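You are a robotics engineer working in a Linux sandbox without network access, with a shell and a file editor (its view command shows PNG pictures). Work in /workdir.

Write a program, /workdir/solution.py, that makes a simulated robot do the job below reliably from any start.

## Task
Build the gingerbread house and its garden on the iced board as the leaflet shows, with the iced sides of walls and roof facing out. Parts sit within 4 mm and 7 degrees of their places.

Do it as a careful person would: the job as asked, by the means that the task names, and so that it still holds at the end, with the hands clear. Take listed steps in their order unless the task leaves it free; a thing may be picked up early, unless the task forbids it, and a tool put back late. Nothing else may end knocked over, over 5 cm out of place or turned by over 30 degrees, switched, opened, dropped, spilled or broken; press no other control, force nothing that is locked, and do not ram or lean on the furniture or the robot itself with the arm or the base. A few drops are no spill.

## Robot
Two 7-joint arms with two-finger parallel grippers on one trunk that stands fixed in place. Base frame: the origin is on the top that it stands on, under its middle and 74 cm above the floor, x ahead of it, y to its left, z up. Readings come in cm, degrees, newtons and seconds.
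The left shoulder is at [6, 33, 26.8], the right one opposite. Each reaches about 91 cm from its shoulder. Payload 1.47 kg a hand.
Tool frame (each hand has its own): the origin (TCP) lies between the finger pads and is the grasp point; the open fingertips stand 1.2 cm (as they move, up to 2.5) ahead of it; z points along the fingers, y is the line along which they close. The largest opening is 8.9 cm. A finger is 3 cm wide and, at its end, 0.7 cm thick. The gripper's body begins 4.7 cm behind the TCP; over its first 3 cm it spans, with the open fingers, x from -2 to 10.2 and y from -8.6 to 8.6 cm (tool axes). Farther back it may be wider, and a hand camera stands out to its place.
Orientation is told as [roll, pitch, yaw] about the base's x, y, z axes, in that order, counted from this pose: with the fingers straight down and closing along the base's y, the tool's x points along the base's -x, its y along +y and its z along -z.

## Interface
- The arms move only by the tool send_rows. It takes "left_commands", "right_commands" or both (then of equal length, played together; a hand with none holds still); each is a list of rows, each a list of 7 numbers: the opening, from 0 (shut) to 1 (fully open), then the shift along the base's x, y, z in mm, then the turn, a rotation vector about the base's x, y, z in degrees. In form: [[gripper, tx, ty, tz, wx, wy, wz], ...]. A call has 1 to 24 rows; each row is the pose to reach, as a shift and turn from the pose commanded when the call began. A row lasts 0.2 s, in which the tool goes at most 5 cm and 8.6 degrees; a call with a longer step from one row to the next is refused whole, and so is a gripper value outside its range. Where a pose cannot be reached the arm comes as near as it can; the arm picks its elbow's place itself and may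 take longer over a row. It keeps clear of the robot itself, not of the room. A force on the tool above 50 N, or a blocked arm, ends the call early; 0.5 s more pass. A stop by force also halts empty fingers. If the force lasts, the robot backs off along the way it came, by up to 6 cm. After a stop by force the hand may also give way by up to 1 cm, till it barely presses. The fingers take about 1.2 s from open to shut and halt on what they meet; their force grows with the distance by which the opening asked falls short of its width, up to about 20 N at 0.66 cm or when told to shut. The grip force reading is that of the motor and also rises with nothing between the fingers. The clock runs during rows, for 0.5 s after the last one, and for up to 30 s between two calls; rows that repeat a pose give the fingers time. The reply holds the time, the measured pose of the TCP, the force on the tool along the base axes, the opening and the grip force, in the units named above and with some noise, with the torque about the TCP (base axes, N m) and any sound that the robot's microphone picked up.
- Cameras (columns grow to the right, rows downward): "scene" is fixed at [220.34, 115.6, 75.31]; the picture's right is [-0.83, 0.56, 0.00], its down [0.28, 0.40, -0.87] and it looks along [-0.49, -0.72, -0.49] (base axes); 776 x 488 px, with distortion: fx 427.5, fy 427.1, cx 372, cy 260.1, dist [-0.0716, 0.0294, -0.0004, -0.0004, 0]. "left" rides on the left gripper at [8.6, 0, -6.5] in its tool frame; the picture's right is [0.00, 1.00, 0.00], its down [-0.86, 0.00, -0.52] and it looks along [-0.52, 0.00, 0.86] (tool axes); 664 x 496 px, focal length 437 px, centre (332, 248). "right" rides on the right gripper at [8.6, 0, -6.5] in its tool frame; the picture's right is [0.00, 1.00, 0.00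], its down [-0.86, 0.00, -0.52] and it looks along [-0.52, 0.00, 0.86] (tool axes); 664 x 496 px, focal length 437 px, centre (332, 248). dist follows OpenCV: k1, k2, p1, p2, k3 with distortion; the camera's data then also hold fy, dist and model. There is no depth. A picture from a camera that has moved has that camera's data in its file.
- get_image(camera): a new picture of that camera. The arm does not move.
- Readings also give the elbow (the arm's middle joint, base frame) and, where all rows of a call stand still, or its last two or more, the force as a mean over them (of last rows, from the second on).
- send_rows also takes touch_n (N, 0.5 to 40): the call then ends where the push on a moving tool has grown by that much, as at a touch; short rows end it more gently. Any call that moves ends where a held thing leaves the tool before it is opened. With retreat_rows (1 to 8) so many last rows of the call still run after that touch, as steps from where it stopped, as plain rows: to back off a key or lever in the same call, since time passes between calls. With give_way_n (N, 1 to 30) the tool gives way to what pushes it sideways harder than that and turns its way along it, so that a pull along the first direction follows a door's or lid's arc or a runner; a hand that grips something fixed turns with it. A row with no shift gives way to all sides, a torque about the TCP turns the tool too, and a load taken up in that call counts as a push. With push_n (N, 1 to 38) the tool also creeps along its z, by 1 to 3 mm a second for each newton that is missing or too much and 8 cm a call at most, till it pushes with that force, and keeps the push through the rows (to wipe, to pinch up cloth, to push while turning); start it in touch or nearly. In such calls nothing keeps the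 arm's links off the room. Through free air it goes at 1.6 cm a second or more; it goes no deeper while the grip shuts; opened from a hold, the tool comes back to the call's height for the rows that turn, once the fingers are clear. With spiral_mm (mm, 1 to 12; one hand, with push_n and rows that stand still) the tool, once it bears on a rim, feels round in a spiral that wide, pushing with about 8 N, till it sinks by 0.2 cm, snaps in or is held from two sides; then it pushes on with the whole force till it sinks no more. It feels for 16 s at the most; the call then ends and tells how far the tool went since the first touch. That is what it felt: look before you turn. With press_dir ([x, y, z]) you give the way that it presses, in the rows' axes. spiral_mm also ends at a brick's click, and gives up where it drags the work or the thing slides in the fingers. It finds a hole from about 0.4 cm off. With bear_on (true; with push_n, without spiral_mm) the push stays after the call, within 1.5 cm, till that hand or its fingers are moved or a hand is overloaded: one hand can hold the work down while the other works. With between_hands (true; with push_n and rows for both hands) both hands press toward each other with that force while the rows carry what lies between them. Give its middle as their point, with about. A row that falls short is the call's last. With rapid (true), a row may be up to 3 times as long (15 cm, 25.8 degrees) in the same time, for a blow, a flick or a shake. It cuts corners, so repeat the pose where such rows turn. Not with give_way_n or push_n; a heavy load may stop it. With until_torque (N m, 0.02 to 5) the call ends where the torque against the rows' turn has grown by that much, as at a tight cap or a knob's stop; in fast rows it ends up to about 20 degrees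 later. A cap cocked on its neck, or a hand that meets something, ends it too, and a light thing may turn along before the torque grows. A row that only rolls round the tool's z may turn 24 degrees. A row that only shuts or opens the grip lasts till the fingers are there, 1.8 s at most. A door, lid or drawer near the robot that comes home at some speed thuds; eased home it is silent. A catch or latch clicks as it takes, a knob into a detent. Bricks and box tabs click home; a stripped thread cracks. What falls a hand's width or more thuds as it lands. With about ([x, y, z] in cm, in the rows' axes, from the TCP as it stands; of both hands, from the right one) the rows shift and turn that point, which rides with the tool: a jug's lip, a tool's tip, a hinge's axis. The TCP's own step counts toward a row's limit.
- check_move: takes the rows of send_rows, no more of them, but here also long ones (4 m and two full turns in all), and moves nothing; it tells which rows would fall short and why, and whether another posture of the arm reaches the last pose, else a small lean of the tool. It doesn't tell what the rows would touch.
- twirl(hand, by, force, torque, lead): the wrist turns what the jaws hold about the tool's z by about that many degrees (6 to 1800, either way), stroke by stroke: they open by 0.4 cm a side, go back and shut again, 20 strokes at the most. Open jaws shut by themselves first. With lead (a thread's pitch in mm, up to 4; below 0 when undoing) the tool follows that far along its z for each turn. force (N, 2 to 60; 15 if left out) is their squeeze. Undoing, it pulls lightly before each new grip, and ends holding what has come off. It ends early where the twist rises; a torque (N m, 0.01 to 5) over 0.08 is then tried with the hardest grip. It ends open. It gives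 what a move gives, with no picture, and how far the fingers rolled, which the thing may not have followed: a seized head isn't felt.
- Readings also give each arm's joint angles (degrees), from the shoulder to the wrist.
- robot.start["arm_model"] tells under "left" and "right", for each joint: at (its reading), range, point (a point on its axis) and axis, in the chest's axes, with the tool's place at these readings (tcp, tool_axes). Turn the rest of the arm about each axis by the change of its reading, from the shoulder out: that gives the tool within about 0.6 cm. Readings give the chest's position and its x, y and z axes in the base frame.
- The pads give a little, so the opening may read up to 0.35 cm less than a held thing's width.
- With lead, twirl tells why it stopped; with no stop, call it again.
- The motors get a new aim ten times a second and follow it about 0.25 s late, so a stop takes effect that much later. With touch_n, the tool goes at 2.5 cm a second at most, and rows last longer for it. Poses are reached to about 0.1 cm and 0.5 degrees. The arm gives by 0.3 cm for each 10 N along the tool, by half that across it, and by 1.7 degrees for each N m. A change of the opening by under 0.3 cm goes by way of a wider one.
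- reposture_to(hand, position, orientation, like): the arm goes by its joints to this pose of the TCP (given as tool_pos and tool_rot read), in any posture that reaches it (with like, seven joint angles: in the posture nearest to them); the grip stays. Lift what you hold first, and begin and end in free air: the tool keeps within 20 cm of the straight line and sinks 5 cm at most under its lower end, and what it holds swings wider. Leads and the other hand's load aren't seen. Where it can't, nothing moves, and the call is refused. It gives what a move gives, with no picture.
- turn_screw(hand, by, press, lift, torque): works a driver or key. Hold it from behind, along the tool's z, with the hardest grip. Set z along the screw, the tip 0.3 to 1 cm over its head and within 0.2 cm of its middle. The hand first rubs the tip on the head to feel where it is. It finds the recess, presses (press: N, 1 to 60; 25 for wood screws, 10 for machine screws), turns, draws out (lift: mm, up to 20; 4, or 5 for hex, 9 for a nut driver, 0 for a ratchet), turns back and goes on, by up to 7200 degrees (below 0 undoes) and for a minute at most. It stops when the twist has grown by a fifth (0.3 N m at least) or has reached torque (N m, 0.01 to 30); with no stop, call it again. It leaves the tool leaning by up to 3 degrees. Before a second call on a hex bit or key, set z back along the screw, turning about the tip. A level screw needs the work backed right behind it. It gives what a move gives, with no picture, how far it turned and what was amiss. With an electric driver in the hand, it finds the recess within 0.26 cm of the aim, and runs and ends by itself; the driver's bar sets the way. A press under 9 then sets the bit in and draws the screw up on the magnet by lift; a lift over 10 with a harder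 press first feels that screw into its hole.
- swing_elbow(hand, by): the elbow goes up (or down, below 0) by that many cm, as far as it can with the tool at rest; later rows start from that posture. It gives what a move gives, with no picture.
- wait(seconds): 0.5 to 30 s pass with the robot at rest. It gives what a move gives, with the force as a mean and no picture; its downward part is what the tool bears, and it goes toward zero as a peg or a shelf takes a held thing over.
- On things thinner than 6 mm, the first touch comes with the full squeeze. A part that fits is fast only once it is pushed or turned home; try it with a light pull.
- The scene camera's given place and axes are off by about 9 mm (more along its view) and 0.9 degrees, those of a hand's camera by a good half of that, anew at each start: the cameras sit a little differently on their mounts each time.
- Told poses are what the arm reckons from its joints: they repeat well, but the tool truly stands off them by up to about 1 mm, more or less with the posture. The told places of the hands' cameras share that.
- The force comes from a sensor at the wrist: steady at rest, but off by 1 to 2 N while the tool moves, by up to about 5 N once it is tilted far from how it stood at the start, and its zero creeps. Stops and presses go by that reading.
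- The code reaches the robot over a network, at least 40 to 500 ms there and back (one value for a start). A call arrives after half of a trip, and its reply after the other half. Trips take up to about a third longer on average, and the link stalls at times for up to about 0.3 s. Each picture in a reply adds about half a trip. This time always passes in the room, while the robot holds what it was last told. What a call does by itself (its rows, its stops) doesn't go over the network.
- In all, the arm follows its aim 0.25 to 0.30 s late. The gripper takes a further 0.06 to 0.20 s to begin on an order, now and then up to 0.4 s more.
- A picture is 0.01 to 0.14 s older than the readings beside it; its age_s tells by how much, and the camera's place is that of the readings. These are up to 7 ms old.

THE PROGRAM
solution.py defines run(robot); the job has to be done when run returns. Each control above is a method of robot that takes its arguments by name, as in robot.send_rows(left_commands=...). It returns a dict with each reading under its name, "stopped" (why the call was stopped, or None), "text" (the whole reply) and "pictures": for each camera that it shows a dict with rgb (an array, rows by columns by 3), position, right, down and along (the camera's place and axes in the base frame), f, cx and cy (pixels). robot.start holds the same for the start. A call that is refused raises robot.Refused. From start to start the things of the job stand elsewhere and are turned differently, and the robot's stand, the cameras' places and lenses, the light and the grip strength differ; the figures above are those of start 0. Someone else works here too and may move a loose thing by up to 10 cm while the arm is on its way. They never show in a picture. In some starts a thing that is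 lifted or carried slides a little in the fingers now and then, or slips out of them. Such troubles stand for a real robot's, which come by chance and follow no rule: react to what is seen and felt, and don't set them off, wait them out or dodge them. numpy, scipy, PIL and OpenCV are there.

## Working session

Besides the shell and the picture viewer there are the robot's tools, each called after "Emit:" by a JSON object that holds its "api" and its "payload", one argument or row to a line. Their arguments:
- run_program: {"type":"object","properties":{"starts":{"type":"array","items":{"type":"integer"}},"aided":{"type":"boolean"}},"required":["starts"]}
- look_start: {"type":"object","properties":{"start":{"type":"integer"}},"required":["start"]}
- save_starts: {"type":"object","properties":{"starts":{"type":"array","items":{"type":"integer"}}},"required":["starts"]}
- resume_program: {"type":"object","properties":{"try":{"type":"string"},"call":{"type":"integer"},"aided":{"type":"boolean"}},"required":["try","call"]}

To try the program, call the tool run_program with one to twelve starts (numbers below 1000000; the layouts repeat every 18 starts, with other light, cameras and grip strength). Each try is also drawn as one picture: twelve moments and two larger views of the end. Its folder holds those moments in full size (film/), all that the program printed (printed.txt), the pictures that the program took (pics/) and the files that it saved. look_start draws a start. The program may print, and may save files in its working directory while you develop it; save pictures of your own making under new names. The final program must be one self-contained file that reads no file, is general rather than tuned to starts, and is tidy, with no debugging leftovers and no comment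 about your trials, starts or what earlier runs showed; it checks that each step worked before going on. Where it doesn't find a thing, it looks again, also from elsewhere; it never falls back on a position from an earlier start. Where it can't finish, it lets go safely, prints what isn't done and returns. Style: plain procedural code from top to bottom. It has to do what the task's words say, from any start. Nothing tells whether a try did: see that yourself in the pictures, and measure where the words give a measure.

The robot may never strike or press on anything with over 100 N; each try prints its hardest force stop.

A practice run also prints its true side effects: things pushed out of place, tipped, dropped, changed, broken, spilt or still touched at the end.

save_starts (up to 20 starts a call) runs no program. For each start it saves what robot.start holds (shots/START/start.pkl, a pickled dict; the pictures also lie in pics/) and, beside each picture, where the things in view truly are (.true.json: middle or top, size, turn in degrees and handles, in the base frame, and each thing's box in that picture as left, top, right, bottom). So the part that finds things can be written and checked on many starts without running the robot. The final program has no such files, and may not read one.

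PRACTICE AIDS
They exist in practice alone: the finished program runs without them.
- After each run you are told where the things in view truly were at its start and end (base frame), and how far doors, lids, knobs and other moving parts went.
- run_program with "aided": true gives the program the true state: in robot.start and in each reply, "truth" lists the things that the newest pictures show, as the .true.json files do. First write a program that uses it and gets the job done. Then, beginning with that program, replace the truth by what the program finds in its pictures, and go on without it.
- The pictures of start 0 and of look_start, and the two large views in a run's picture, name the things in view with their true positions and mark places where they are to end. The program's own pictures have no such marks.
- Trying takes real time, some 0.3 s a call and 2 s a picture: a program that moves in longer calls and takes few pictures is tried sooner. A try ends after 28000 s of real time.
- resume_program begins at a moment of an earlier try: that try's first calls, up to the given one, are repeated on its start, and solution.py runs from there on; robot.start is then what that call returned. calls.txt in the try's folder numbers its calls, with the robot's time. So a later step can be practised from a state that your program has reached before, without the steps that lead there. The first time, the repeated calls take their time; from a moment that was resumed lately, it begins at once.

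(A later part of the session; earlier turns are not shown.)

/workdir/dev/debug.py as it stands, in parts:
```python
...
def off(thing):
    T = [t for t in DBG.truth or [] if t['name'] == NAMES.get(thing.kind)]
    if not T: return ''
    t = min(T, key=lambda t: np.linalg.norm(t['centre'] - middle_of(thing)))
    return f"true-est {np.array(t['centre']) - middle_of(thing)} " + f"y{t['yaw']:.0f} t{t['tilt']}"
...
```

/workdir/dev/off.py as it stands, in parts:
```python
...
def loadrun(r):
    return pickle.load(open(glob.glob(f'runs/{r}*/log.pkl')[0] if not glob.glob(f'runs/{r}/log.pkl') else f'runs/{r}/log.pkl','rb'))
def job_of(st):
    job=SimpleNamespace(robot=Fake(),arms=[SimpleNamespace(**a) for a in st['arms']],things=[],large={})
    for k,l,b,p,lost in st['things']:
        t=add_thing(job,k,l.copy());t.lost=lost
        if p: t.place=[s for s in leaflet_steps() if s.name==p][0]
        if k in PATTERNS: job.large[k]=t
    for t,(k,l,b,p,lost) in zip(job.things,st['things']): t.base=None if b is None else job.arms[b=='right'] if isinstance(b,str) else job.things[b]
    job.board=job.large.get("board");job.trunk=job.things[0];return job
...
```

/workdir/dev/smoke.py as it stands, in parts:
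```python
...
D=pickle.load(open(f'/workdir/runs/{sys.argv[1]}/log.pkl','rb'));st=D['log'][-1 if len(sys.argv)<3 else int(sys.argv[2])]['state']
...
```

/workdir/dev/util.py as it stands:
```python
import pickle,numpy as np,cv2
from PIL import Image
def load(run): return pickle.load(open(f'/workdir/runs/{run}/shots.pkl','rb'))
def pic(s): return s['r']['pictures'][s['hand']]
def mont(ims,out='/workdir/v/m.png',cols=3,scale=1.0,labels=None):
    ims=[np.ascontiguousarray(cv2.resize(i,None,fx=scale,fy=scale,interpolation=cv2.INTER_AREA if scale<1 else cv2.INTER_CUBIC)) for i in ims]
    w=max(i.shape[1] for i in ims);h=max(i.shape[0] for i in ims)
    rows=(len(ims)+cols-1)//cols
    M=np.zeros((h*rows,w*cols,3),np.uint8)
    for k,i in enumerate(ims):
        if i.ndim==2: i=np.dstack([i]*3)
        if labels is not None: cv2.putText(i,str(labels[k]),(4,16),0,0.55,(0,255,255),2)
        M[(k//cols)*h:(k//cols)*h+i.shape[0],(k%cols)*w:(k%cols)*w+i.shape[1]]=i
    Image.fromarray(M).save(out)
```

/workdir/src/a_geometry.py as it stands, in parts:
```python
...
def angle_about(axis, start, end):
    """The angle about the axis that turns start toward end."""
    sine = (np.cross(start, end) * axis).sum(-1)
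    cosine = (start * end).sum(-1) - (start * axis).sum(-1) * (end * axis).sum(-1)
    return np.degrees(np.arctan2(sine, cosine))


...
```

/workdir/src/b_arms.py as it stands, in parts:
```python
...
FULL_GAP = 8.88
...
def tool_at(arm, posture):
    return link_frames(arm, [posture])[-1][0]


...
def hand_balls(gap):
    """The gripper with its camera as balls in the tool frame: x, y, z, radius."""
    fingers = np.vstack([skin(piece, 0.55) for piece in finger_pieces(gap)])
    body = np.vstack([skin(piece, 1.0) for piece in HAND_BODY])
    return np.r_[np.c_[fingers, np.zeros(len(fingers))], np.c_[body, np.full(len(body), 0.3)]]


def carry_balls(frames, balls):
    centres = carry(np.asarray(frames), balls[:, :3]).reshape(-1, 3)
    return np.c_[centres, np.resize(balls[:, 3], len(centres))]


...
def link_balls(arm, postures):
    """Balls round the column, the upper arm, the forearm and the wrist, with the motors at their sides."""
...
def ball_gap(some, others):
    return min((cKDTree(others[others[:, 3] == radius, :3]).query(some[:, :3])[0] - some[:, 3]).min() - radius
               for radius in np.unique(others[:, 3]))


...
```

View /workdir/runs/039_start98/film.png

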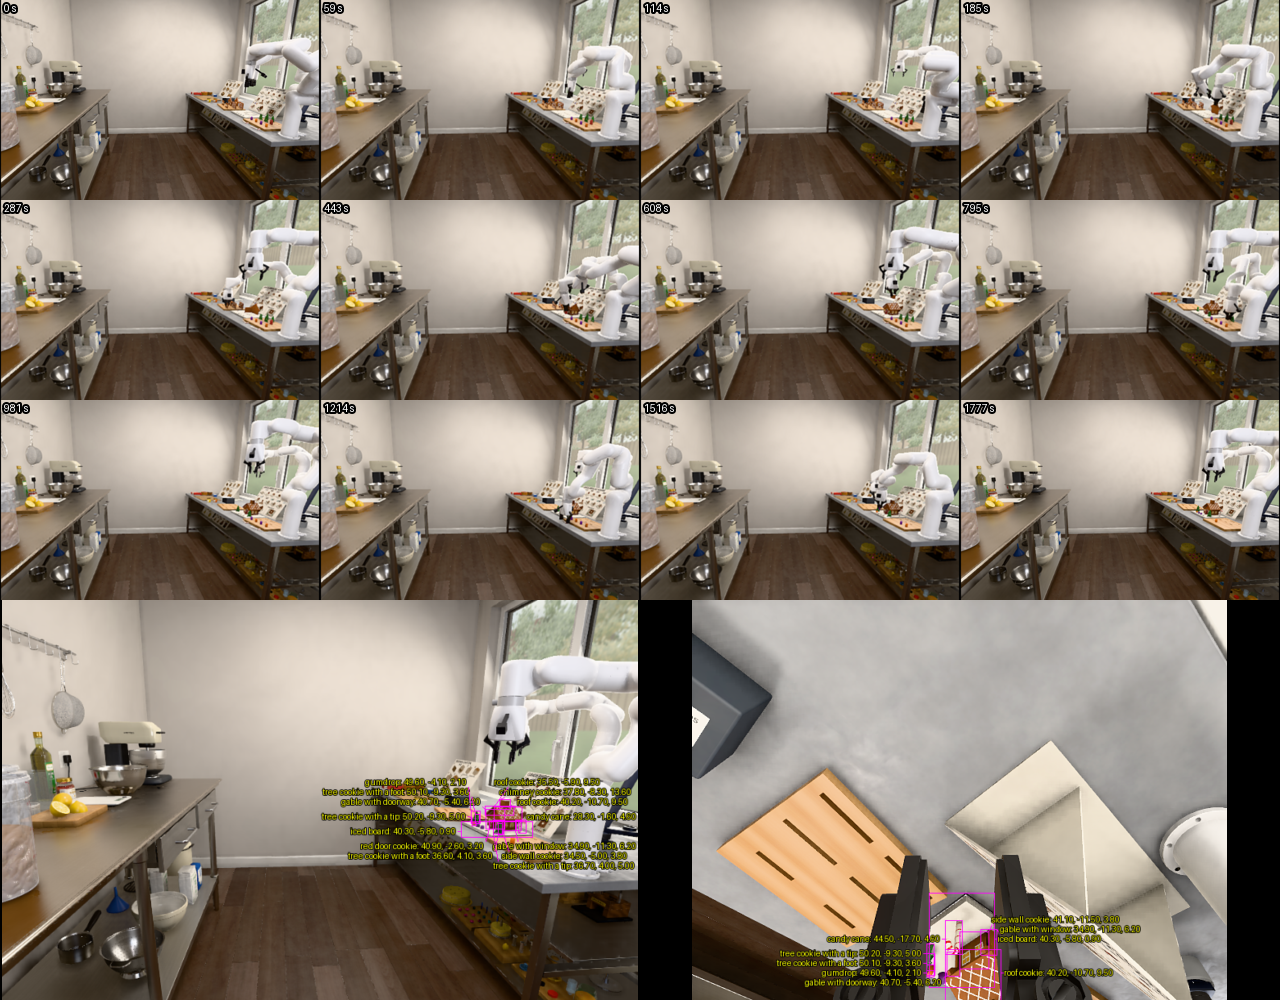

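```bash
cd /workdir && cat > dev/t72.py <<'P'
exec(open('dev/off.py').read())
rows=[]
for f in sorted(glob.glob('runs/03[23679]_start*/log.pkl')+glob.glob('runs/029_start*/log.pkl')):
    r=f.split('/')[1];D=loadrun(r)
    if 'legs' not in D: continue
    job=job_of(D['end']);seen=set()
    for L in D['legs']:
        arm=job.arms[L['hand']=='right'];q=np.array(L['like']);G=tool_at(arm,q)
        key=(L['hand'],tuple(np.round(q/4)),L['end'] is None)
        if key in seen: continue
        seen.add(key)
        c,u,fo,w=link_balls(arm,[q]);h=carry_balls(G[None],hand_balls(FULL_GAP)[::25]+(0,0,0,1))
        hc,wc,hu=ball_gap(h,c),ball_gap(w,c),ball_gap(np.r_[h,w],u[:12])
        if min(hc,wc)<5 or L['end'] is None: rows.append((min(hc,wc),f"{r:13s} {L['n']:5d} {L['hand']:5s} {np.round(q)} {G[:3,3].round(1)} camdir {angle_about(Z,X,G[:3,0]):.0f} hand {hc:.1f} wrist {wc:.1f} upper {hu:.1f} gap {L['gap'][L['hand']=='right']:.1f} {'REFUSED' if L['end'] is None else ''}"))
rows.sort()
for _,x in rows: print(x)
P
OMP_NUM_THREADS=1 python3 dev/t72.py | cut -c1-170 | head -110
```

```text
032_start44     898 left  [  70.  -49.  -34.  176. -102.   18.   60.] [25.9  6.4 17.5] camdir -79 hand 12.1 wrist 0.2 upper 1.7 gap 8.0 
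039_start98     855 left  [  -4.   -9.   -3.  150. -153.  -78.   24.] [16.3 22.7 22. ] camdir -133 hand 0.9 wrist 7.3 upper 2.4 gap 0.9 
036_start80     614 left  [ -38.  -26.   38.  175.   96.   52. -140.] [34.  24.9  7.2] camdir -57 hand 9.9 wrist 1.0 upper 2.4 gap 2.0 REFUSED
032_start44     892 left  [  -5.  -26.   44.  165. -151.  -38.  114.] [14.7 21.   7.5] camdir -78 hand 1.1 wrist 3.3 upper 2.6 gap 8.0 REFUSED
032_start44     900 left  [   8.  -21.   35.  164. -159.  -36.  126.] [14.7 20.9  7.4] camdir -78 hand 1.1 wrist 3.3 upper 3.6 gap 8.0 
036_start72     623 left  [-52.  13.  -9. 174. -40. -52.  -4.] [34.6 54.2  7.2] camdir 19 hand 15.1 wrist 1.2 upper 4.4 gap 2.0 
036_start80     994 left  [ -14.  -33.   23.  155. -165.  -57.   12.] [20.  27.2 17. ] camdir -165 hand 1.2 wrist 4.6 upper 1.7 gap 1.7 REFUSED
039_start90     611 left  [-53.  13.  -9. 174. -41. -51.  -4.] [34.4 54.4  7.2] camdir 18 hand 15.1 wrist 1.2 upper 4.5 gap 2.0 
039_start98    1057 left  [ -12.  -33.   22.  155. -166.  -57.   14.] [20.1 27.2 17. ] camdir -165 hand 1.2 wrist 4.5 upper 1.9 gap 1.7 REFUSED
036_start80    1001 left  [  -2.  -30.   16.  156. -170.  -53.   20.] [20.1 27.3 15.8] camdir -165 hand 1.3 wrist 4.2 upper 2.5 gap 1.6 REFUSED
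039_start98    1068 left  [   3.  -28.   13.  156. -172.  -51.   25.] [20.2 27.3 15. ] camdir -165 hand 1.3 wrist 4.1 upper 3.0 gap 1.7 REFUSED
036_start80     750 left  [  24.  -33.   19.  157. -168.  -54.   33.] [14.6 21.3 15.8] camdir -180 hand 1.3 wrist 3.5 upper 2.8 gap 1.4 REFUSED
039_start98    1064 left  [  -3.  -30.   17.  156. -170.  -53.   20.] [20.1 27.3 15.7] camdir -165 hand 1.3 wrist 4.1 upper 2.6 gap 1.7 REFUSED
036_start80    1005 left  [   5.  -28.   11.  156. -173.  -51.   26.] [20.2 27.3 15. ] camdir -165 hand 1.3 wrist 4.2 upper 3.0 gap 1.6 REFUSED
036_start80    1003 left  [  -6.  -31.   18.  154. -169.  -56.   18.] [20.2 27.3 17. ] camdir -165 hand 1.3 wrist 4.7 upper 2.2 gap 1.6 REFUSED
039_start98    1067 left  [  -0.  -29.   15.  156. -171.  -53.   22.] [20.2 27.3 15.7] camdir -165 hand 1.3 wrist 4.2 upper 2.7 gap 1.7 REFUSED
036_start80     979 left  [ -13.  -26.   25.  160. -164.  -45.   14.] [20.  27.2 11.7] camdir -165 hand 1.3 wrist 3.7 upper 4.3 gap 2.3 
036_start80     975 left  [ -12.  -33.   22.  155. -166.  -57.   14.] [20.  27.2 17. ] camdir -165 hand 1.3 wrist 4.5 upper 1.9 gap 2.3 REFUSED
039_start98     708 left  [  23.  -33.   20.  157. -167.  -54.   33.] [14.6 21.2 15.8] camdir -180 hand 1.3 wrist 3.5 upper 2.8 gap 1.4 REFUSED
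036_start80    1004 left  [   1.  -29.   14.  156. -172.  -53.   23.] [20.2 27.3 15.7] camdir -165 hand 1.3 wrist 4.3 upper 2.7 gap 1.6 REFUSED
039_start98    1046 left  [ -10.  -26.   24.  160. -166.  -45.   16.] [20.1 27.2 11.7] camdir -165 hand 1.3 wrist 3.8 upper 4.4 gap 2.3 
039_start98    1042 left  [  -9.  -32.   20.  155. -167.  -57.   16.] [20.1 27.2 17. ] camdir -165 hand 1.3 wrist 4.6 upper 2.0 gap 2.3 REFUSED
036_start80     743 left  [  14.  -36.   24.  156. -164.  -58.   26.] [14.5 21.3 17. ] camdir -180 hand 1.3 wrist 3.8 upper 2.8 gap 1.4 REFUSED
036_start80     995 left  [ -14.  -30.   25.  157. -164.  -51.   12.] [20.2 27.2 14.3] camdir -165 hand 1.3 wrist 4.0 upper 2.9 gap 1.7 REFUSED
032_start44    1134 left  [ -11.  -25.   24.  160. -166.  -45.   16.] [20.2 27.2 11.7] camdir -165 hand 1.3 wrist 3.8 upper 4.4 gap 2.3 
036_start77     689 left  [  41.  -29.  -37.  166.  153.  -41. -104.] [19.5 36.   8.6] camdir 48 hand 1.3 wrist 2.3 upper 3.7 gap 2.0 
036_start80     650 left  [  22.  -35.   16.  160. -152.  -60.   64.] [ 9.9 17.8 17. ] camdir -135 hand 1.4 wrist 3.4 upper 2.9 gap 2.4 REFUSED
036_start80     996 left  [ -14.  -28.   25.  159. -164.  -48.   12.] [20.1 27.2 13. ] camdir -165 hand 1.4 wrist 3.8 upper 3.6 gap 1.7 REFUSED
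039_start98     886 left  [  21.  -35.   16.  160. -152.  -60.   64.] [ 9.9 17.7 17. ] camdir -135 hand 1.4 wrist 3.4 upper 2.9 gap 2.4 REFUSED
039_start98    1059 left  [ -12.  -28.   24.  159. -165.  -48.   15.] [20.2 27.2 13. ] camdir -165 hand 1.4 wrist 3.8 upper 3.7 gap 1.7 REFUSED
039_start98     701 left  [  14.  -37.   25.  156. -163.  -58.   26.] [14.6 21.2 17. ] camdir -180 hand 1.4 wrist 3.9 upper 2.9 gap 1.4 REFUSED
039_start98    1058 left  [ -12.  -30.   23.  157. -165.  -51.   14.] [20.2 27.2 14.3] camdir -165 hand 1.4 wrist 4.0 upper 3.1 gap 1.7 REFUSED
036_start80     795 left  [  13.  -37.   21.  161. -149.  -62.   58.] [ 9.9 17.7 17. ] camdir -135 hand 1.4 wrist 3.4 upper 2.9 gap 2.4 REFUSED
036_start80     654 left  [  23.  -31.   15.  163. -151.  -53.   62.] [ 9.9 17.8 14.2] camdir -135 hand 1.4 wrist 2.8 upper 2.9 gap 2.4 
032_start23     640 left  [  41.  -29.  -37.  166.  153.  -41. -104.] [19.6 36.1  8.6] camdir 48 hand 1.4 wrist 2.4 upper 3.8 gap 2.0 
039_start98     890 left  [  22.  -31.   16.  163. -151.  -54.   62.] [ 9.9 17.7 14.2] camdir -135 hand 1.4 wrist 2.8 upper 3.0 gap 2.4 
036_start80     799 left  [  13.  -33.   22.  164. -148.  -56.   56.] [ 9.9 17.7 14.2] camdir -135 hand 1.5 wrist 2.8 upper 2.8 gap 2.4 REFUSED
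036_start80     806 left  [  18.  -33.   18.  163. -150.  -56.   60.] [ 9.9 17.7 14.9] camdir -135 hand 1.5 wrist 2.9 upper 2.9 gap 2.4 REFUSED
036_start80     744 left  [  14.  -33.   26.  159. -163.  -53.   26.] [14.6 21.2 14.4] camdir -180 hand 1.5 wrist 3.3 upper 3.0 gap 1.4 REFUSED
039_start98     702 left  [  14.  -34.   27.  159. -162.  -53.   26.] [14.7 21.1 14.4] camdir -180 hand 1.5 wrist 3.3 upper 3.0 gap 1.4 REFUSED
036_start80     723 left  [  15.  -22.   29.  163. -163.  -38.   28.] [14.6 21.3  8.4] camdir 180 hand 1.6 wrist 3.1 upper 4.1 gap 1.0 REFUSED
036_start80     725 left  [  15.  -22.   29.  163. -163.  -38.   28.] [14.6 21.3  8.4] camdir 180 hand 1.6 wrist 3.1 upper 4.1 gap 1.0 
039_start98     678 left  [  15.  -22.   29.  163. -163.  -38.   28.] [14.6 21.3  8.3] camdir 180 hand 1.6 wrist 3.1 upper 4.1 gap 0.9 REFUSED
039_start98     682 left  [  15.  -22.   29.  163. -163.  -38.   28.] [14.6 21.3  8.3] camdir 180 hand 1.6 wrist 3.1 upper 4.1 gap 0.9 
036_start80     800 left  [  18.  -34.   18.  162. -150.  -58.   60.] [10.  17.7 15.6] camdir -135 hand 1.6 wrist 3.0 upper 2.9 gap 2.4 REFUSED
032_start44     775 left  [ -67.   -5.  -15.  167. -142.  -41.   24.] [21.1 38.9  8.2] camdir -40 hand 1.7 wrist 2.8 upper 4.5 gap 4.4 
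036_start80     745 left  [  13.  -32.   27.  160. -162.  -50.   26.] [14.6 21.2 13.2] camdir -180 hand 1.7 wrist 3.1 upper 3.2 gap 1.4 REFUSED
039_start98     703 left  [  13.  -32.   28.  160. -162.  -50.   25.] [14.7 21.1 13.2] camdir -180 hand 1.8 wrist 3.1 upper 3.3 gap 1.4 REFUSED
039_start92     757 left  [ -27.  -34.    8.  157. -160.  -48.  -54.] [25.7 32.7 17. ] camdir 158 hand 1.8 wrist 5.3 upper 4.5 gap 2.0 
032_start23      55 left  [ 20. -32.   2. 149. -32. 130. -21.] [15.2 42.7 32.8] camdir -15 hand 1.8 wrist 10.0 upper 3.3 gap 8.9 
036_start80    1043 left  [ -17.  -34.   25.  155. -164.  -58.   36.] [20.  27.3 17. ] camdir -139 hand 1.9 wrist 4.5 upper 3.3 gap 1.8 REFUSED
039_start92     758 left  [ -25.  -22.    4.  165. -155.  -29.  -64.] [25.7 32.7  8.7] camdir 158 hand 1.9 wrist 3.4 upper 4.8 gap 2.0 
039_start98     187 left  [ 32. -41.  -1. 166. -23.  91.  -4.] [19.6 36.  16.1] camdir -36 hand 1.9 wrist 7.1 upper 4.4 gap 8.9 
037_start74     886 left  [ 48. -45. -31. 158. 152. -51.  16.] [25.9 32.6 17. ] camdir 158 hand 1.9 wrist 5.4 upper 4.6 gap 2.3 
037_start74     876 left  [ 50. -46. -31. 158. 151. -51.  18.] [25.8 32.8 17. ] camdir 158 hand 1.9 wrist 5.4 upper 4.6 gap 3.9 
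033_start56     636 left  [ -27.  -34.    8.  156. -160.  -47.  -54.] [25.9 32.7 17. ] camdir 158 hand 1.9 wrist 5.5 upper 4.6 gap 2.0 
036_start80    1049 left  [ -16.  -33.   25.  157. -164.  -55.   37.] [20.1 27.3 15.6] camdir -139 hand 2.0 wrist 4.2 upper 3.5 gap 1.8 REFUSED
036_start80    1045 left  [ -17.  -29.   27.  159. -163.  -49.   36.] [20.1 27.2 13. ] camdir -139 hand 2.0 wrist 3.8 upper 3.9 gap 1.8 
037_start74     877 left  [ 49. -35. -37. 167. 144. -32.  22.] [25.8 32.8  8.7] camdir 158 hand 2.0 wrist 3.5 upper 5.0 gap 3.9 
033_start56     637 left  [ -25.  -22.    4.  165. -155.  -29.  -64.] [25.9 32.7  8.7] camdir 158 hand 2.0 wrist 3.6 upper 5.0 gap 2.0 
036_start80    1032 left  [ -16.  -27.   27.  160. -163.  -45.   38.] [20.1 27.2 11.7] camdir -139 hand 2.0 wrist 3.8 upper 4.4 gap 1.6 
036_start80    1028 left  [ -15.  -33.   24.  155. -165.  -57.   38.] [20.1 27.2 17. ] camdir -139 hand 2.0 wrist 4.7 upper 3.5 gap 1.6 REFUSED
036_start80    1044 left  [ -17.  -31.   26.  158. -163.  -52.   36.] [20.1 27.2 14.3] camdir -139 hand 2.1 wrist 4.0 upper 3.6 gap 1.8 REFUSED
039_start98      52 left  [ 71. -51.  -4. 173.   3.  79.  30.] [ 8.7 21.1 12. ] camdir -36 hand 2.1 wrist 5.5 upper 6.4 gap 8.9 
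036_start80     709 left  [ 40. -57. -50. 175. -47.  60.   0.] [27.1 32.1  8.6] camdir -36 hand 7.5 wrist 2.2 upper 3.7 gap 2.4 
036_start80      52 left  [ 71. -51.  -4. 173.   3.  79.  30.] [ 8.7 21.1 12. ] camdir -36 hand 2.2 wrist 5.5 upper 6.4 gap 8.9 
032_start44     754 left  [ 38. -55. -47. 175. -45.  58.  -2.] [27.2 32.1  8.6] camdir -36 hand 7.6 wrist 2.2 upper 3.7 gap 2.0 
039_start98     666 left  [ 38. -55. -47. 175. -45.  58.  -2.] [27.1 32.1  8.6] camdir -36 hand 7.6 wrist 2.2 upper 3.7 gap 2.0 
036_start77     700 left  [  39.  -42.  -30.  158.  158.  -62. -104.] [19.5 36.  17. ] camdir 49 hand 2.2 wrist 3.2 upper 3.7 gap 0.9 
036_start77     688 left  [  38.  -41.  -29.  158.  159.  -61. -106.] [19.5 36.  17. ] camdir 48 hand 2.2 wrist 3.2 upper 3.7 gap 2.0 
039_start98      54 left  [  87.  -55.    4.  173.   -8.   78. -112.] [10.  19.5 13.3] camdir 156 hand 2.3 wrist 5.4 upper 5.1 gap 8.9 
036_start80      54 left  [  87.  -55.    4.  173.   -8.   78. -112.] [10.  19.5 13.3] camdir 156 hand 2.3 wrist 5.4 upper 5.1 gap 8.9 
036_start81     593 left  [ -16.  -19.   24.  161. -167.  -37.   24.] [20.8 29.1  8.6] camdir -152 hand 2.4 wrist 3.8 upper 5.1 gap 2.0 
036_start80     721 left  [ 32. -47. -28. 172. -74.  34.   6.] [39.2 30.2 17. ] camdir -62 hand 13.5 wrist 2.4 upper 3.9 gap 1.0 
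039_start99     625 left  [ -16.  -19.   24.  161. -167.  -37.   24.] [20.8 29.1  8.6] camdir -152 hand 2.4 wrist 3.9 upper 5.1 gap 2.0 
037_start87     721 left  [  44.  -27.  -46.  162.  151.  -41. -144.] [21.2 37.7  8.6] camdir 11 hand 2.4 wrist 4.4 upper 5.9 gap 2.4 
033_start69     610 left  [  42.  -26.  -45.  162.  152.  -41. -146.] [21.2 37.9  8.6] camdir 11 hand 2.4 wrist 4.5 upper 6.0 gap 2.0 
032_start27     806 left  [ -17.  -19.   24.  161. -167.  -37.   24.] [20.9 29.1  8.6] camdir -152 hand 2.5 wrist 4.0 upper 5.2 gap 2.4 
036_start81     604 left  [ -16.  -35.   18.  148. -169.  -66.   22.] [20.8 29.1 22. ] camdir -152 hand 2.5 wrist 6.9 upper 1.8 gap 2.9 REFUSED
036_start81     610 left  [ -10.  -31.   15.  152. -171.  -59.   26.] [21.4 29.3 18.6] camdir -152 hand 2.5 wrist 5.8 upper 3.1 gap 2.9 REFUSED
036_start81     606 left  [ -18.  -24.   23.  158. -167.  -45.   22.] [21.5 29.1 11.7] camdir -152 hand 2.6 wrist 4.5 upper 5.4 gap 2.9 
037_start87     732 left  [  45.  -43.  -38.  156.  152.  -62. -140.] [21.1 37.7 17. ] camdir 12 hand 2.6 wrist 5.1 upper 4.1 gap 1.0 
039_start99     636 left  [ -17.  -36.   19.  148. -169.  -66.   22.] [20.8 29.1 22. ] camdir -152 hand 2.6 wrist 6.9 upper 1.9 gap 2.9 REFUSED
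037_start74     895 left  [ -49.  -24.  -26.  175.   37.   55. -144.] [23.1 42.9  7.2] camdir -44 hand 5.2 wrist 2.6 upper 4.1 gap 2.3 
039_start98     844 left  [ -13.   21.   -1.  145. -155.  -58.    8.] [19.3 25.7  8.9] camdir -135 hand 2.6 wrist 9.4 upper 7.9 gap 8.9 
033_start69     621 left  [  45.  -43.  -38.  156.  152.  -63. -140.] [21.2 37.9 17. ] camdir 12 hand 2.7 wrist 5.2 upper 4.2 gap 1.0 
037_start87     720 left  [  41.  -40.  -36.  155.  155.  -61. -144.] [21.2 37.7 17. ] camdir 11 hand 2.7 wrist 5.2 upper 4.2 gap 2.4 
039_start99     642 left  [ -11.  -31.   16.  151. -171.  -59.   26.] [21.5 29.2 18.6] camdir -152 hand 2.7 wrist 5.8 upper 3.2 gap 2.9 REFUSED
033_start69     609 left  [  39.  -39.  -35.  155.  155.  -61. -146.] [21.2 37.9 17. ] camdir 11 hand 2.7 wrist 5.3 upper 4.2 gap 2.0 
039_start99     638 left  [ -18.  -24.   24.  158. -167.  -44.   23.] [21.5 29.1 11.7] camdir -152 hand 2.7 wrist 4.5 upper 5.4 gap 2.9 
033_start69      60 left  [ 12. -29. -17. 155. 162. -53. -92.] [21.9 39.5 16.1] camdir 80 hand 2.8 wrist 5.4 upper 5.4 gap 8.9 
033_start69      58 left  [  9. -28. -15. 155. 164. -53. -94.] [21.8 39.6 16. ] camdir 80 hand 2.8 wrist 5.3 upper 5.4 gap 8.9 
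032_start44     770 left  [-23. -40.  17. 160.   7.  78. 166.] [24.4 35.4 16. ] camdir 180 hand 2.8 wrist 12.1 upper 4.3 gap 4.4 
036_start81     605 left  [ -17.  -28.   22.  155. -168.  -52.   22.] [21.7 29.1 15. ] camdir -152 hand 2.8 wrist 5.0 upper 4.1 gap 2.9 REFUSED
033_start69      57 left  [ 10. -30. -15. 154. 164. -55. -94.] [21.8 39.6 17. ] camdir 80 hand 2.8 wrist 5.6 upper 5.0 gap 8.9 
033_start60      24 right [-19. -20.  26. 145.  -0. 113.  34.] [ 16.4 -32.7  22.8] camdir -52 hand 2.9 wrist 12.0 upper 4.4 gap 8.9 
039_start98     819 left  [ -10.  -27.   44.  165. -150.  -39.  154.] [15.3 21.5  7.5] camdir -33 hand 2.9 wrist 3.3 upper 2.6 gap 8.0 REFUSED
032_start44     897 left  [  50.  -40.  -11.  172. -121.    0.   82.] [24.5  6.6 16.4] camdir -87 hand 11.4 wrist 2.9 upper 4.4 gap 8.0 REFUSED
032_start44     899 left  [  50.  -40.  -11.  172. -121.    0.   82.] [24.5  6.6 16.4] camdir -87 hand 11.4 wrist 2.9 upper 4.4 gap 8.0 
039_start99     637 left  [ -17.  -28.   22.  155. -168.  -52.   23.] [21.7 29.1 15. ] camdir -152 hand 2.9 wrist 5.1 upper 4.2 gap 2.9 REFUSED
039_start98     808 left  [ -14.  -29.   47.  165. -147.  -40.  150.] [15.4 21.5  7.4] camdir -33 hand 3.0 wrist 3.4 upper 2.3 gap 8.0 REFUSED
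039_start98     813 left  [ -10.  -26.   44.  165. -150.  -39.  154.] [15.4 21.5  7.5] camdir -33 hand 3.0 wrist 3.4 upper 2.6 gap 8.0 REFUSED
039_start98     814 left  [  -8.  -25.   43.  165. -152.  -38.  157.] [15.4 21.6  7.5] camdir -33 hand 3.0 wrist 3.4 upper 2.8 gap 8.0 REFUSED
039_start92     769 left  [ -26.  -31.   10.  155. -160.  -46.  -52.] [27.3 32.1 17. ] camdir 158 hand 3.0 wrist 6.7 upper 5.7 gap 0.9 
033_start56     648 left  [ -24.  -31.    9.  154. -161.  -46.  -50.] [27.4 32.  17. ] camdir 158 hand 3.1 wrist 6.9 upper 5.7 gap 1.0 
037_start87      58 left  [  59.  -73.  -51.  160.  -41.  104. -156.] [22.2 36.5 15.6] camdir 160 hand 3.1 wrist 9.6 upper 4.6 gap 8.9 
039_start98     900 left  [  25.  -36.   28.  157. -150.  -60.   76.] [ 7.8 15.7 17. ] camdir -136 hand 3.1 wrist 5.3 upper 4.2 gap 0.9 
033_start71     267 right [ 67. -30. -16. 165. -47. 111.   8.] [ 24.2 -39.3  22.4] camdir 28 hand 3.2 wrist 7.2 upper 6.4 gap 2.1 
039_start98     677 left  [  38.  -40.  -19.  170. -102.   17.    8.] [38.4 17.6 19. ] camdir -102 hand 14.1 wrist 3.3 upper 4.8 gap 0.9 
032_start44     791 left  [  35.  -41.   -6.  161.   11.   86. -152.] [15.7 21.3 17. ] camdir -180 hand 3.5 wrist 9.6 upper 5.9 gap 0.9 
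```

```bash
cd /workdir && cat dev/smoke.py; cat > dev/t73.py <<'P'
exec(open('dev/off.py').read())
rows=[]
for f in sorted(glob.glob('runs/03[23679]_start*/log.pkl')+glob.glob('runs/029_start*/log.pkl')):
    r=f.split('/')[1];D=loadrun(r)
    if 'legs' not in D: continue
    job=job_of(D['end']);seen=set()
    for L in D['legs']:
        arm=job.arms[L['hand']=='right'];q=np.array(L['like'] if L['end'] is None else L['end']);G=tool_at(arm,q)
        key=(L['hand'],tuple(np.round(q/4)),L['end'] is None)
        if key in seen: continue
        seen.add(key)
        c,u,fo,w=link_balls(arm,[q]);h=carry_balls(G[None],hand_balls(FULL_GAP)[::25]+(0,0,0,1))
        g=[ball_gap(a,b) for a in (h,w) for b in (u[:6],u[6:12],u[12:])]
        rows.append((min(g),L['end'] is None,r,L['n'],np.round(g,1),np.round(q),G[:3,3].round(1)))
rows.sort(key=lambda x:x[0])
for lo,hi in zip([0,2.5,3,3.25,3.5,3.75,4,4.25,4.5,5,6,8],[2.5,3,3.25,3.5,3.75,4,4.25,4.5,5,6,8,99]):
    R=[x for x in rows if lo<=x[0]<hi];print(lo,hi,len(R),sum(x[1] for x in R))
for x in rows:
    if (x[0]<3.7 and not x[1]) or (x[0]>3.5 and x[1]): print(*x[1:])
P
OMP_NUM_THREADS=1 python3 dev/t73.py | cut -c1-170
```

```text
# runs solution.py against a kinematic stand-in with the vision results stubbed
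import sys,pickle,os,glob
src=open('/workdir/solution.py').read();parts=src.split('# ======== debug add-on')
exec(parts[0])
D=pickle.load(open(f'/workdir/runs/{sys.argv[1]}/log.pkl','rb'));st=D['log'][-1 if len(sys.argv)<3 else int(sys.argv[2])]['state']
os.chdir('/tmp');rnd=np.random.default_rng(1)
class R:
    class Refused(Exception): pass
    def __init__(s):
        s.A={a['hand']:SimpleNamespace(**a) for a in st['arms']};s.start=s.rep()
    def rep(s,**k):
        r=dict(stopped=None,text='',time_s=0,**k)
        for h,a in s.A.items():
            r.update({h+'_tool_pos':a.local[:3,3],h+'_tool_rot':Rotation.from_matrix((a.local@DOWN)[:3,:3]).as_euler('xyz',degrees=True),h+'_joint angles':a.posture,h+'_finger_gap':a.gap+.2,h+'_grasp_force':3.5,h+'_wrist_force':rnd.normal(size=3)*.4})
        return r
    def wait(s,**k): return s.rep()
    def reposture_to(s,hand,like,**k):
        a=s.A[hand];a.posture=np.array(like);a.local=tool_at(a,a.posture);return s.rep()
    def send_rows(s,**k):
        for h,a in s.A.items():
            rows=k.get(h+'_commands')
            if rows:
                r=np.array(rows[2 if k.get('touch_n')==1.2 and rnd.random()<.3 else -1]);a.gap=r[0]*8.88;a.local=nudged(a.local,r[1:]/(10,10,10,1,1,1));P=postures_for(a,a.local)
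                if len(P): a.posture=P[np.argmin(np.abs(P-a.posture).sum(1))]
        return s.rep()
    def get_image(s,camera):
        p=dict(D['log'][5]['pic']);p['rgb']=cv2.imdecode(p['rgb'],1)[...,::-1].copy();E=s.A[camera].local@s.A[camera].mount
        p.update(position=E[:3,3],right=E[:3,0],down=E[:3,1],along=E[:3,2]);return s.rep(pictures={camera:p})
def load_arm(start,hand): return SimpleNamespace(**{**st['arms'][hand=='right'],'cast':np.zeros(3)})
def survey(job):
    for k,l,b,p,lost in st['things'][1:]:
        if k in('chimney','cane'): LOOSE.append(l);continue
        t=add_thing(job,k,l.copy(),None if b is None else job.things[b])
        if k in PATTERNS: job.large[k]=t
    job.board=job.large['board'];return [1]
LOOSE=[]
def find(job,part,views): part.local=LOOSE.pop(0);return True
def agreement(*a): return SimpleNamespace(count=50,sought=60,share=.8)
def fit(*a,**k): return SimpleNamespace(count=50,sought=60,share=.8)
def search(maps,form,g,*a,**k): return [(1,g[0])]
def evidence(*a): return []
if len(parts)>1: exec(parts[1])
run(R())
0 2.5 14 10
2.5 3 21 20
3 3.25 7 6
3.25 3.5 4 3
3.5 3.75 11 4
3.75 4 6 0
4 4.25 10 4
4.25 4.5 12 1
4.5 5 6 0
5 6 22 2
6 8 36 3
8 99 7317 33
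False 032_start27 805 [ 1.3  6.4 17.5 10.5 12.6 17.5] [ -22.  -38.   19.  138. -168.  -78.   18.] [21.  29.1 29. ]
False 032_start27 817 [ 1.4  6.5 17.5 10.6 12.7 17.5] [ -22.  -38.   19.  138. -168.  -78.   18.] [21.  29.1 29. ]
False 032_start44 898 [13.7 22.1 39.   1.7  8.  24. ] [  69.  -48.  -32.  176. -101.   17.   60.] [25.9  6.4 17.6]
False 039_start98 855 [ 2.3  7.3 18.8  7.8  9.7 17.6] [  -9.   -9.    1.  150. -153.  -78.   23.] [16.3 22.7 22. ]
False 036_start80 654 [ 2.9  9.5 25.6  4.   8.3 17.8] [  22.  -31.   16.  163. -151.  -54.   62.] [ 9.8 17.8 14.2]
False 039_start98 890 [ 3.1  9.6 25.6  4.1  8.4 17.8] [  21.  -31.   17.  163. -151.  -54.   62.] [ 9.9 17.7 14.2]
False 032_start23 55 [ 3.3  5.5 18.5 11.5 14.1 23.9] [ 20. -32.   3. 149. -32. 130. -21.] [15.2 42.7 32.9]
False 032_start44 900 [ 5.8 13.1 30.1  3.5  7.6 18.9] [   7.  -22.   35.  164. -158.  -36.  124.] [14.6 20.9  7.5]
False 036_start80 709 [10.8 19.8 36.6  3.5  9.1 24.2] [ 38. -55. -47. 175. -45.  58.  -2.] [27.1 32.1  8.6]
True 036_start80 1028 [ 3.5  9.9 25.1  5.6 10.  17.6] [ -15.  -33.   24.  155. -165.  -57.   38.] [20.1 27.2 17. ]
True 036_start80 996 [ 3.6 11.1 28.   5.2  9.3 18. ] [ -14.  -28.   25.  159. -164.  -48.   12.] [20.1 27.2 13. ]
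True 036_start80 1044 [ 3.6 11.  26.5  5.2  9.5 17.8] [ -17.  -31.   26.  158. -163.  -52.   36.] [20.1 27.2 14.3]
False 036_start77 689 [ 3.7 11.6 28.   3.8  7.2 18.5] [  41.  -30.  -38.  166.  153.  -42. -103.] [19.5 36.1  8.6]
False 039_start98 666 [10.9 19.9 36.7  3.7  9.2 24.2] [ 37. -54. -46. 175. -43.  57.  -3.] [27.1 32.1  8.6]
False 036_start77 700 [ 3.7  7.9 22.6  4.7  8.6 17.5] [  41.  -43.  -30.  158.  157.  -62. -102.] [19.5 36.  17. ]
True 039_start98 1059 [ 3.7 11.3 28.2  5.2  9.3 18. ] [ -12.  -28.   24.  159. -165.  -48.   15.] [20.2 27.2 13. ]
True 036_start81 605 [ 4.1 10.9 27.1  6.3 10.4 17.8] [ -17.  -28.   22.  155. -168.  -52.   22.] [21.7 29.1 15. ]
True 036_start80 723 [ 5.5 13.1 30.2  4.1  7.7 18.8] [  15.  -22.   29.  163. -163.  -38.   28.] [14.6 21.3  8.4]
True 039_start98 678 [ 5.5 13.1 30.2  4.1  7.8 18.8] [  15.  -22.   29.  163. -163.  -38.   28.] [14.6 21.3  8.3]
True 039_start99 637 [ 4.2 11.  27.1  6.4 10.4 17.8] [ -17.  -28.   22.  155. -168.  -52.   23.] [21.7 29.1 15. ]
True 032_start44 897 [12.9 21.1 37.8  4.4  9.6 23.8] [  50.  -40.  -11.  172. -121.    0.   82.] [24.5  6.6 16.4]
True 036_start80 720 [15.5 23.3 38.8  5.4 10.1 24. ] [  26.  -39.   -9.  169. -104.   10.   13.] [38.5 17.7 19.4]
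True 039_start98 679 [12.2 19.9 36.3  5.8  9.5 22.2] [  26.  -31.    5.  167. -132.  -10.   18.] [27.  11.2 13.1]
True 032_start44 787 [15.7 22.4 37.2  6.4 10.7 23.2] [ -34.  -18.  -12.  167. -101.   -9.  -14.] [35.6 46.1 10.3]
True 032_start44 893 [15.1 21.2 35.1  6.6 11.8 21.4] [  -1.  -22.   36.  163. -112.  -21.  101.] [24.3  7.6 10.1]
True 032_start44 786 [19.3 25.4 38.9  7.8 11.6 24. ] [-11. -26. -10. 165. -64.  23. -60.] [39.2 46.7 13.9]
True 039_start98 726 [ 9.4 15.4 28.3 16.2 19.3 24.3] [   3.    4.   38.  148.   21.   86. -166.] [11.5 16.3 11. ]
True 032_start44 826 [ 9.5 15.4 28.3 16.4 19.3 24.3] [   4.    4.   36.  148.   21.   86. -166.] [11.6 16.3 11. ]
True 032_start44 932 [ 9.6 15.4 28.3 16.5 19.3 24.3] [   6.    3.   34.  148.   21.   86. -166.] [11.5 16.2 11.1]
True 033_start69 740 [20.6 25.7 37.3  9.9 14.6 23.2] [ -16.  -27.   32.  156. -115.   -6.  -50.] [41.5 17.6 17. ]
True 036_start80 768 [10.  15.4 26.8 18.8 22.2 24.5] [  15.   13.   44.  139.    7.   90. -166.] [10.9 15.2 11. ]
True 032_start23 651 [25.  29.1 37.9 13.2 15.1 24. ] [ 12. -15. -12. 154.  75.  -3. -30.] [49.2 40.9 17.7]
True 036_start72 635 [26.1 29.9 39.2 13.3 15.4 24.4] [-28.  -4. -11. 157. -32.   0. -13.] [41.6 56.  10.1]
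True 033_start60 803 [23.8 28.2 38.6 14.3 16.  24.2] [ -5.  -5.  10. 148. 151.   9.  26.] [48.1 31.6 11.5]
True 036_start77 702 [27.4 30.8 38.8 16.5 17.4 24. ] [ 12. -26.  -9. 148.  80.  40. -33.] [49.9 20.9 30.4]
True 039_start92 770 [28.5 31.7 38.7 17.1 18.1 24. ] [ -32.  -18.   10.  146. -109.   13.  -77.] [50.6 49.9 24.8]
True 033_start56 649 [28.8 31.8 38.7 17.3 18.3 24. ] [ -30.  -17.    9.  145. -110.   14.  -76.] [51.2 49.2 24.8]
True 037_start84 684 [29.1 32.1 38.7 17.6 18.5 24. ] [ -41.  -15.   10.  145. -110.   14.  -77.] [47.9 57.  23.1]
True 039_start90 622 [25.2 28.6 37.6 18.9 19.3 24.5] [ -5. -18. -17. 147. -24.  44. -30.] [40.5 50.4 17. ]
True 039_start98 902 [27.8 30.3 35.5 20.  19.  21.3] [  50.   -9.    0.  132. -143.  -15.  -15.] [28.9 -7.7 23.3]
True 036_start72 634 [25.4 28.8 37.6 19.  19.4 24.5] [ -6. -18. -16. 147. -24.  44. -30.] [40.6 50.5 17. ]
True 039_start98 857 [30.3 32.6 38.5 19.2 20.6 24.4] [ 30. -16.  12. 142. -28.  35.  12.] [42.1  6.4 22.1]
True 032_start23 655 [29.2 31.6 38.3 20.4 21.6 24.6] [-19.   1.  14. 142.  -1.  36.  40.] [46.  36.7  8.4]
True 032_start27 836 [31.5 34.1 38.4 20.8 22.7 24.6] [-37.   6.  25. 137.  -4.  38.  -6.] [47.7 41.6  8.4]
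True 037_start82 698 [33.6 35.2 39.1 21.9 21.1 24. ] [-18.   4.  -2. 136. 104.  23. -40.] [56.4 48.1 15.6]
True 033_start69 623 [36.3 36.5 39.  22.5 21.3 24.2] [ 17. -15. -29. 138.  36.   2. -47.] [58.4 48.5 32.3]
True 037_start87 734 [35.7 36.2 39.1 23.1 21.6 24.2] [ 26. -14. -38. 137.  36.   2. -80.] [59.2 47.9 31.6]
True 032_start27 830 [39.3 36.1 36.1 28.3 22.2 22.2] [-118.  -32.   58.  101.  -80.  -22.   87.] [58.8 61.2 61.7]
True 032_start27 819 [36.4 37.6 39.  23.  23.  24.1] [-46. -10.  20. 127. -60.  20. -62.] [56.5 59.2 34.8]
True 039_start98 905 [40.3 38.2 38.9 27.7 23.3 24.1] [  64.  -12.  -14.  125. -127.   30.  -76.] [47.7 -7.9 42.7]
True 032_start27 821 [39.5 38.5 38.5 26.5 24.  24. ] [-117.  -33.   60.  106.  -75.   -1.  -18.] [54.7 68.6 59.7]
True 032_start27 823 [42.3 39.1 39.1 28.8 24.  24. ] [-120.  -34.   52.  101.  -68.    7.  -14.] [45.  74.  70.1]
True 032_start27 832 [39.5 38.7 38.7 25.4 24.1 24.1] [-91. -19.  47. 113. -55.  -2.  56.] [57.3 64.4 56.6]
True 032_start27 834 [39.1 39.1 39.1 24.9 24.1 24.1] [-84. -17.  44. 115. -53.   3.  60.] [57.  65.1 53.1]
True 032_start19 740 [24.2 25.3 26.8 29.  24.1 24.1] [ -51.   31.    5.  119.   41.   97. -158.] [38.5 42.8 10.6]
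True 037_start73 574 [24.2 25.2 26.7 29.2 24.2 24.1] [ -51.   31.    4.  119.   41.   97. -158.] [38.5 42.9 10.7]
True 032_start27 828 [39.4 39.  39.  25.  24.2 24.2] [-84. -12.  45. 115. -46.   7.  29.] [57.8 66.2 49.4]
True 033_start56 960 [40.3 33.4 33.4 37.4 24.5 24.3] [ 2. 32. -1. 96. 20. 76. 32.] [55.1 24.3  9.1]
True 032_start27 825 [38.4 37.7 37.6 27.2 24.4 24.4] [-101.  -16.   47.  109.  -34.   39.  -59.] [37.1 81.  48.3]
```

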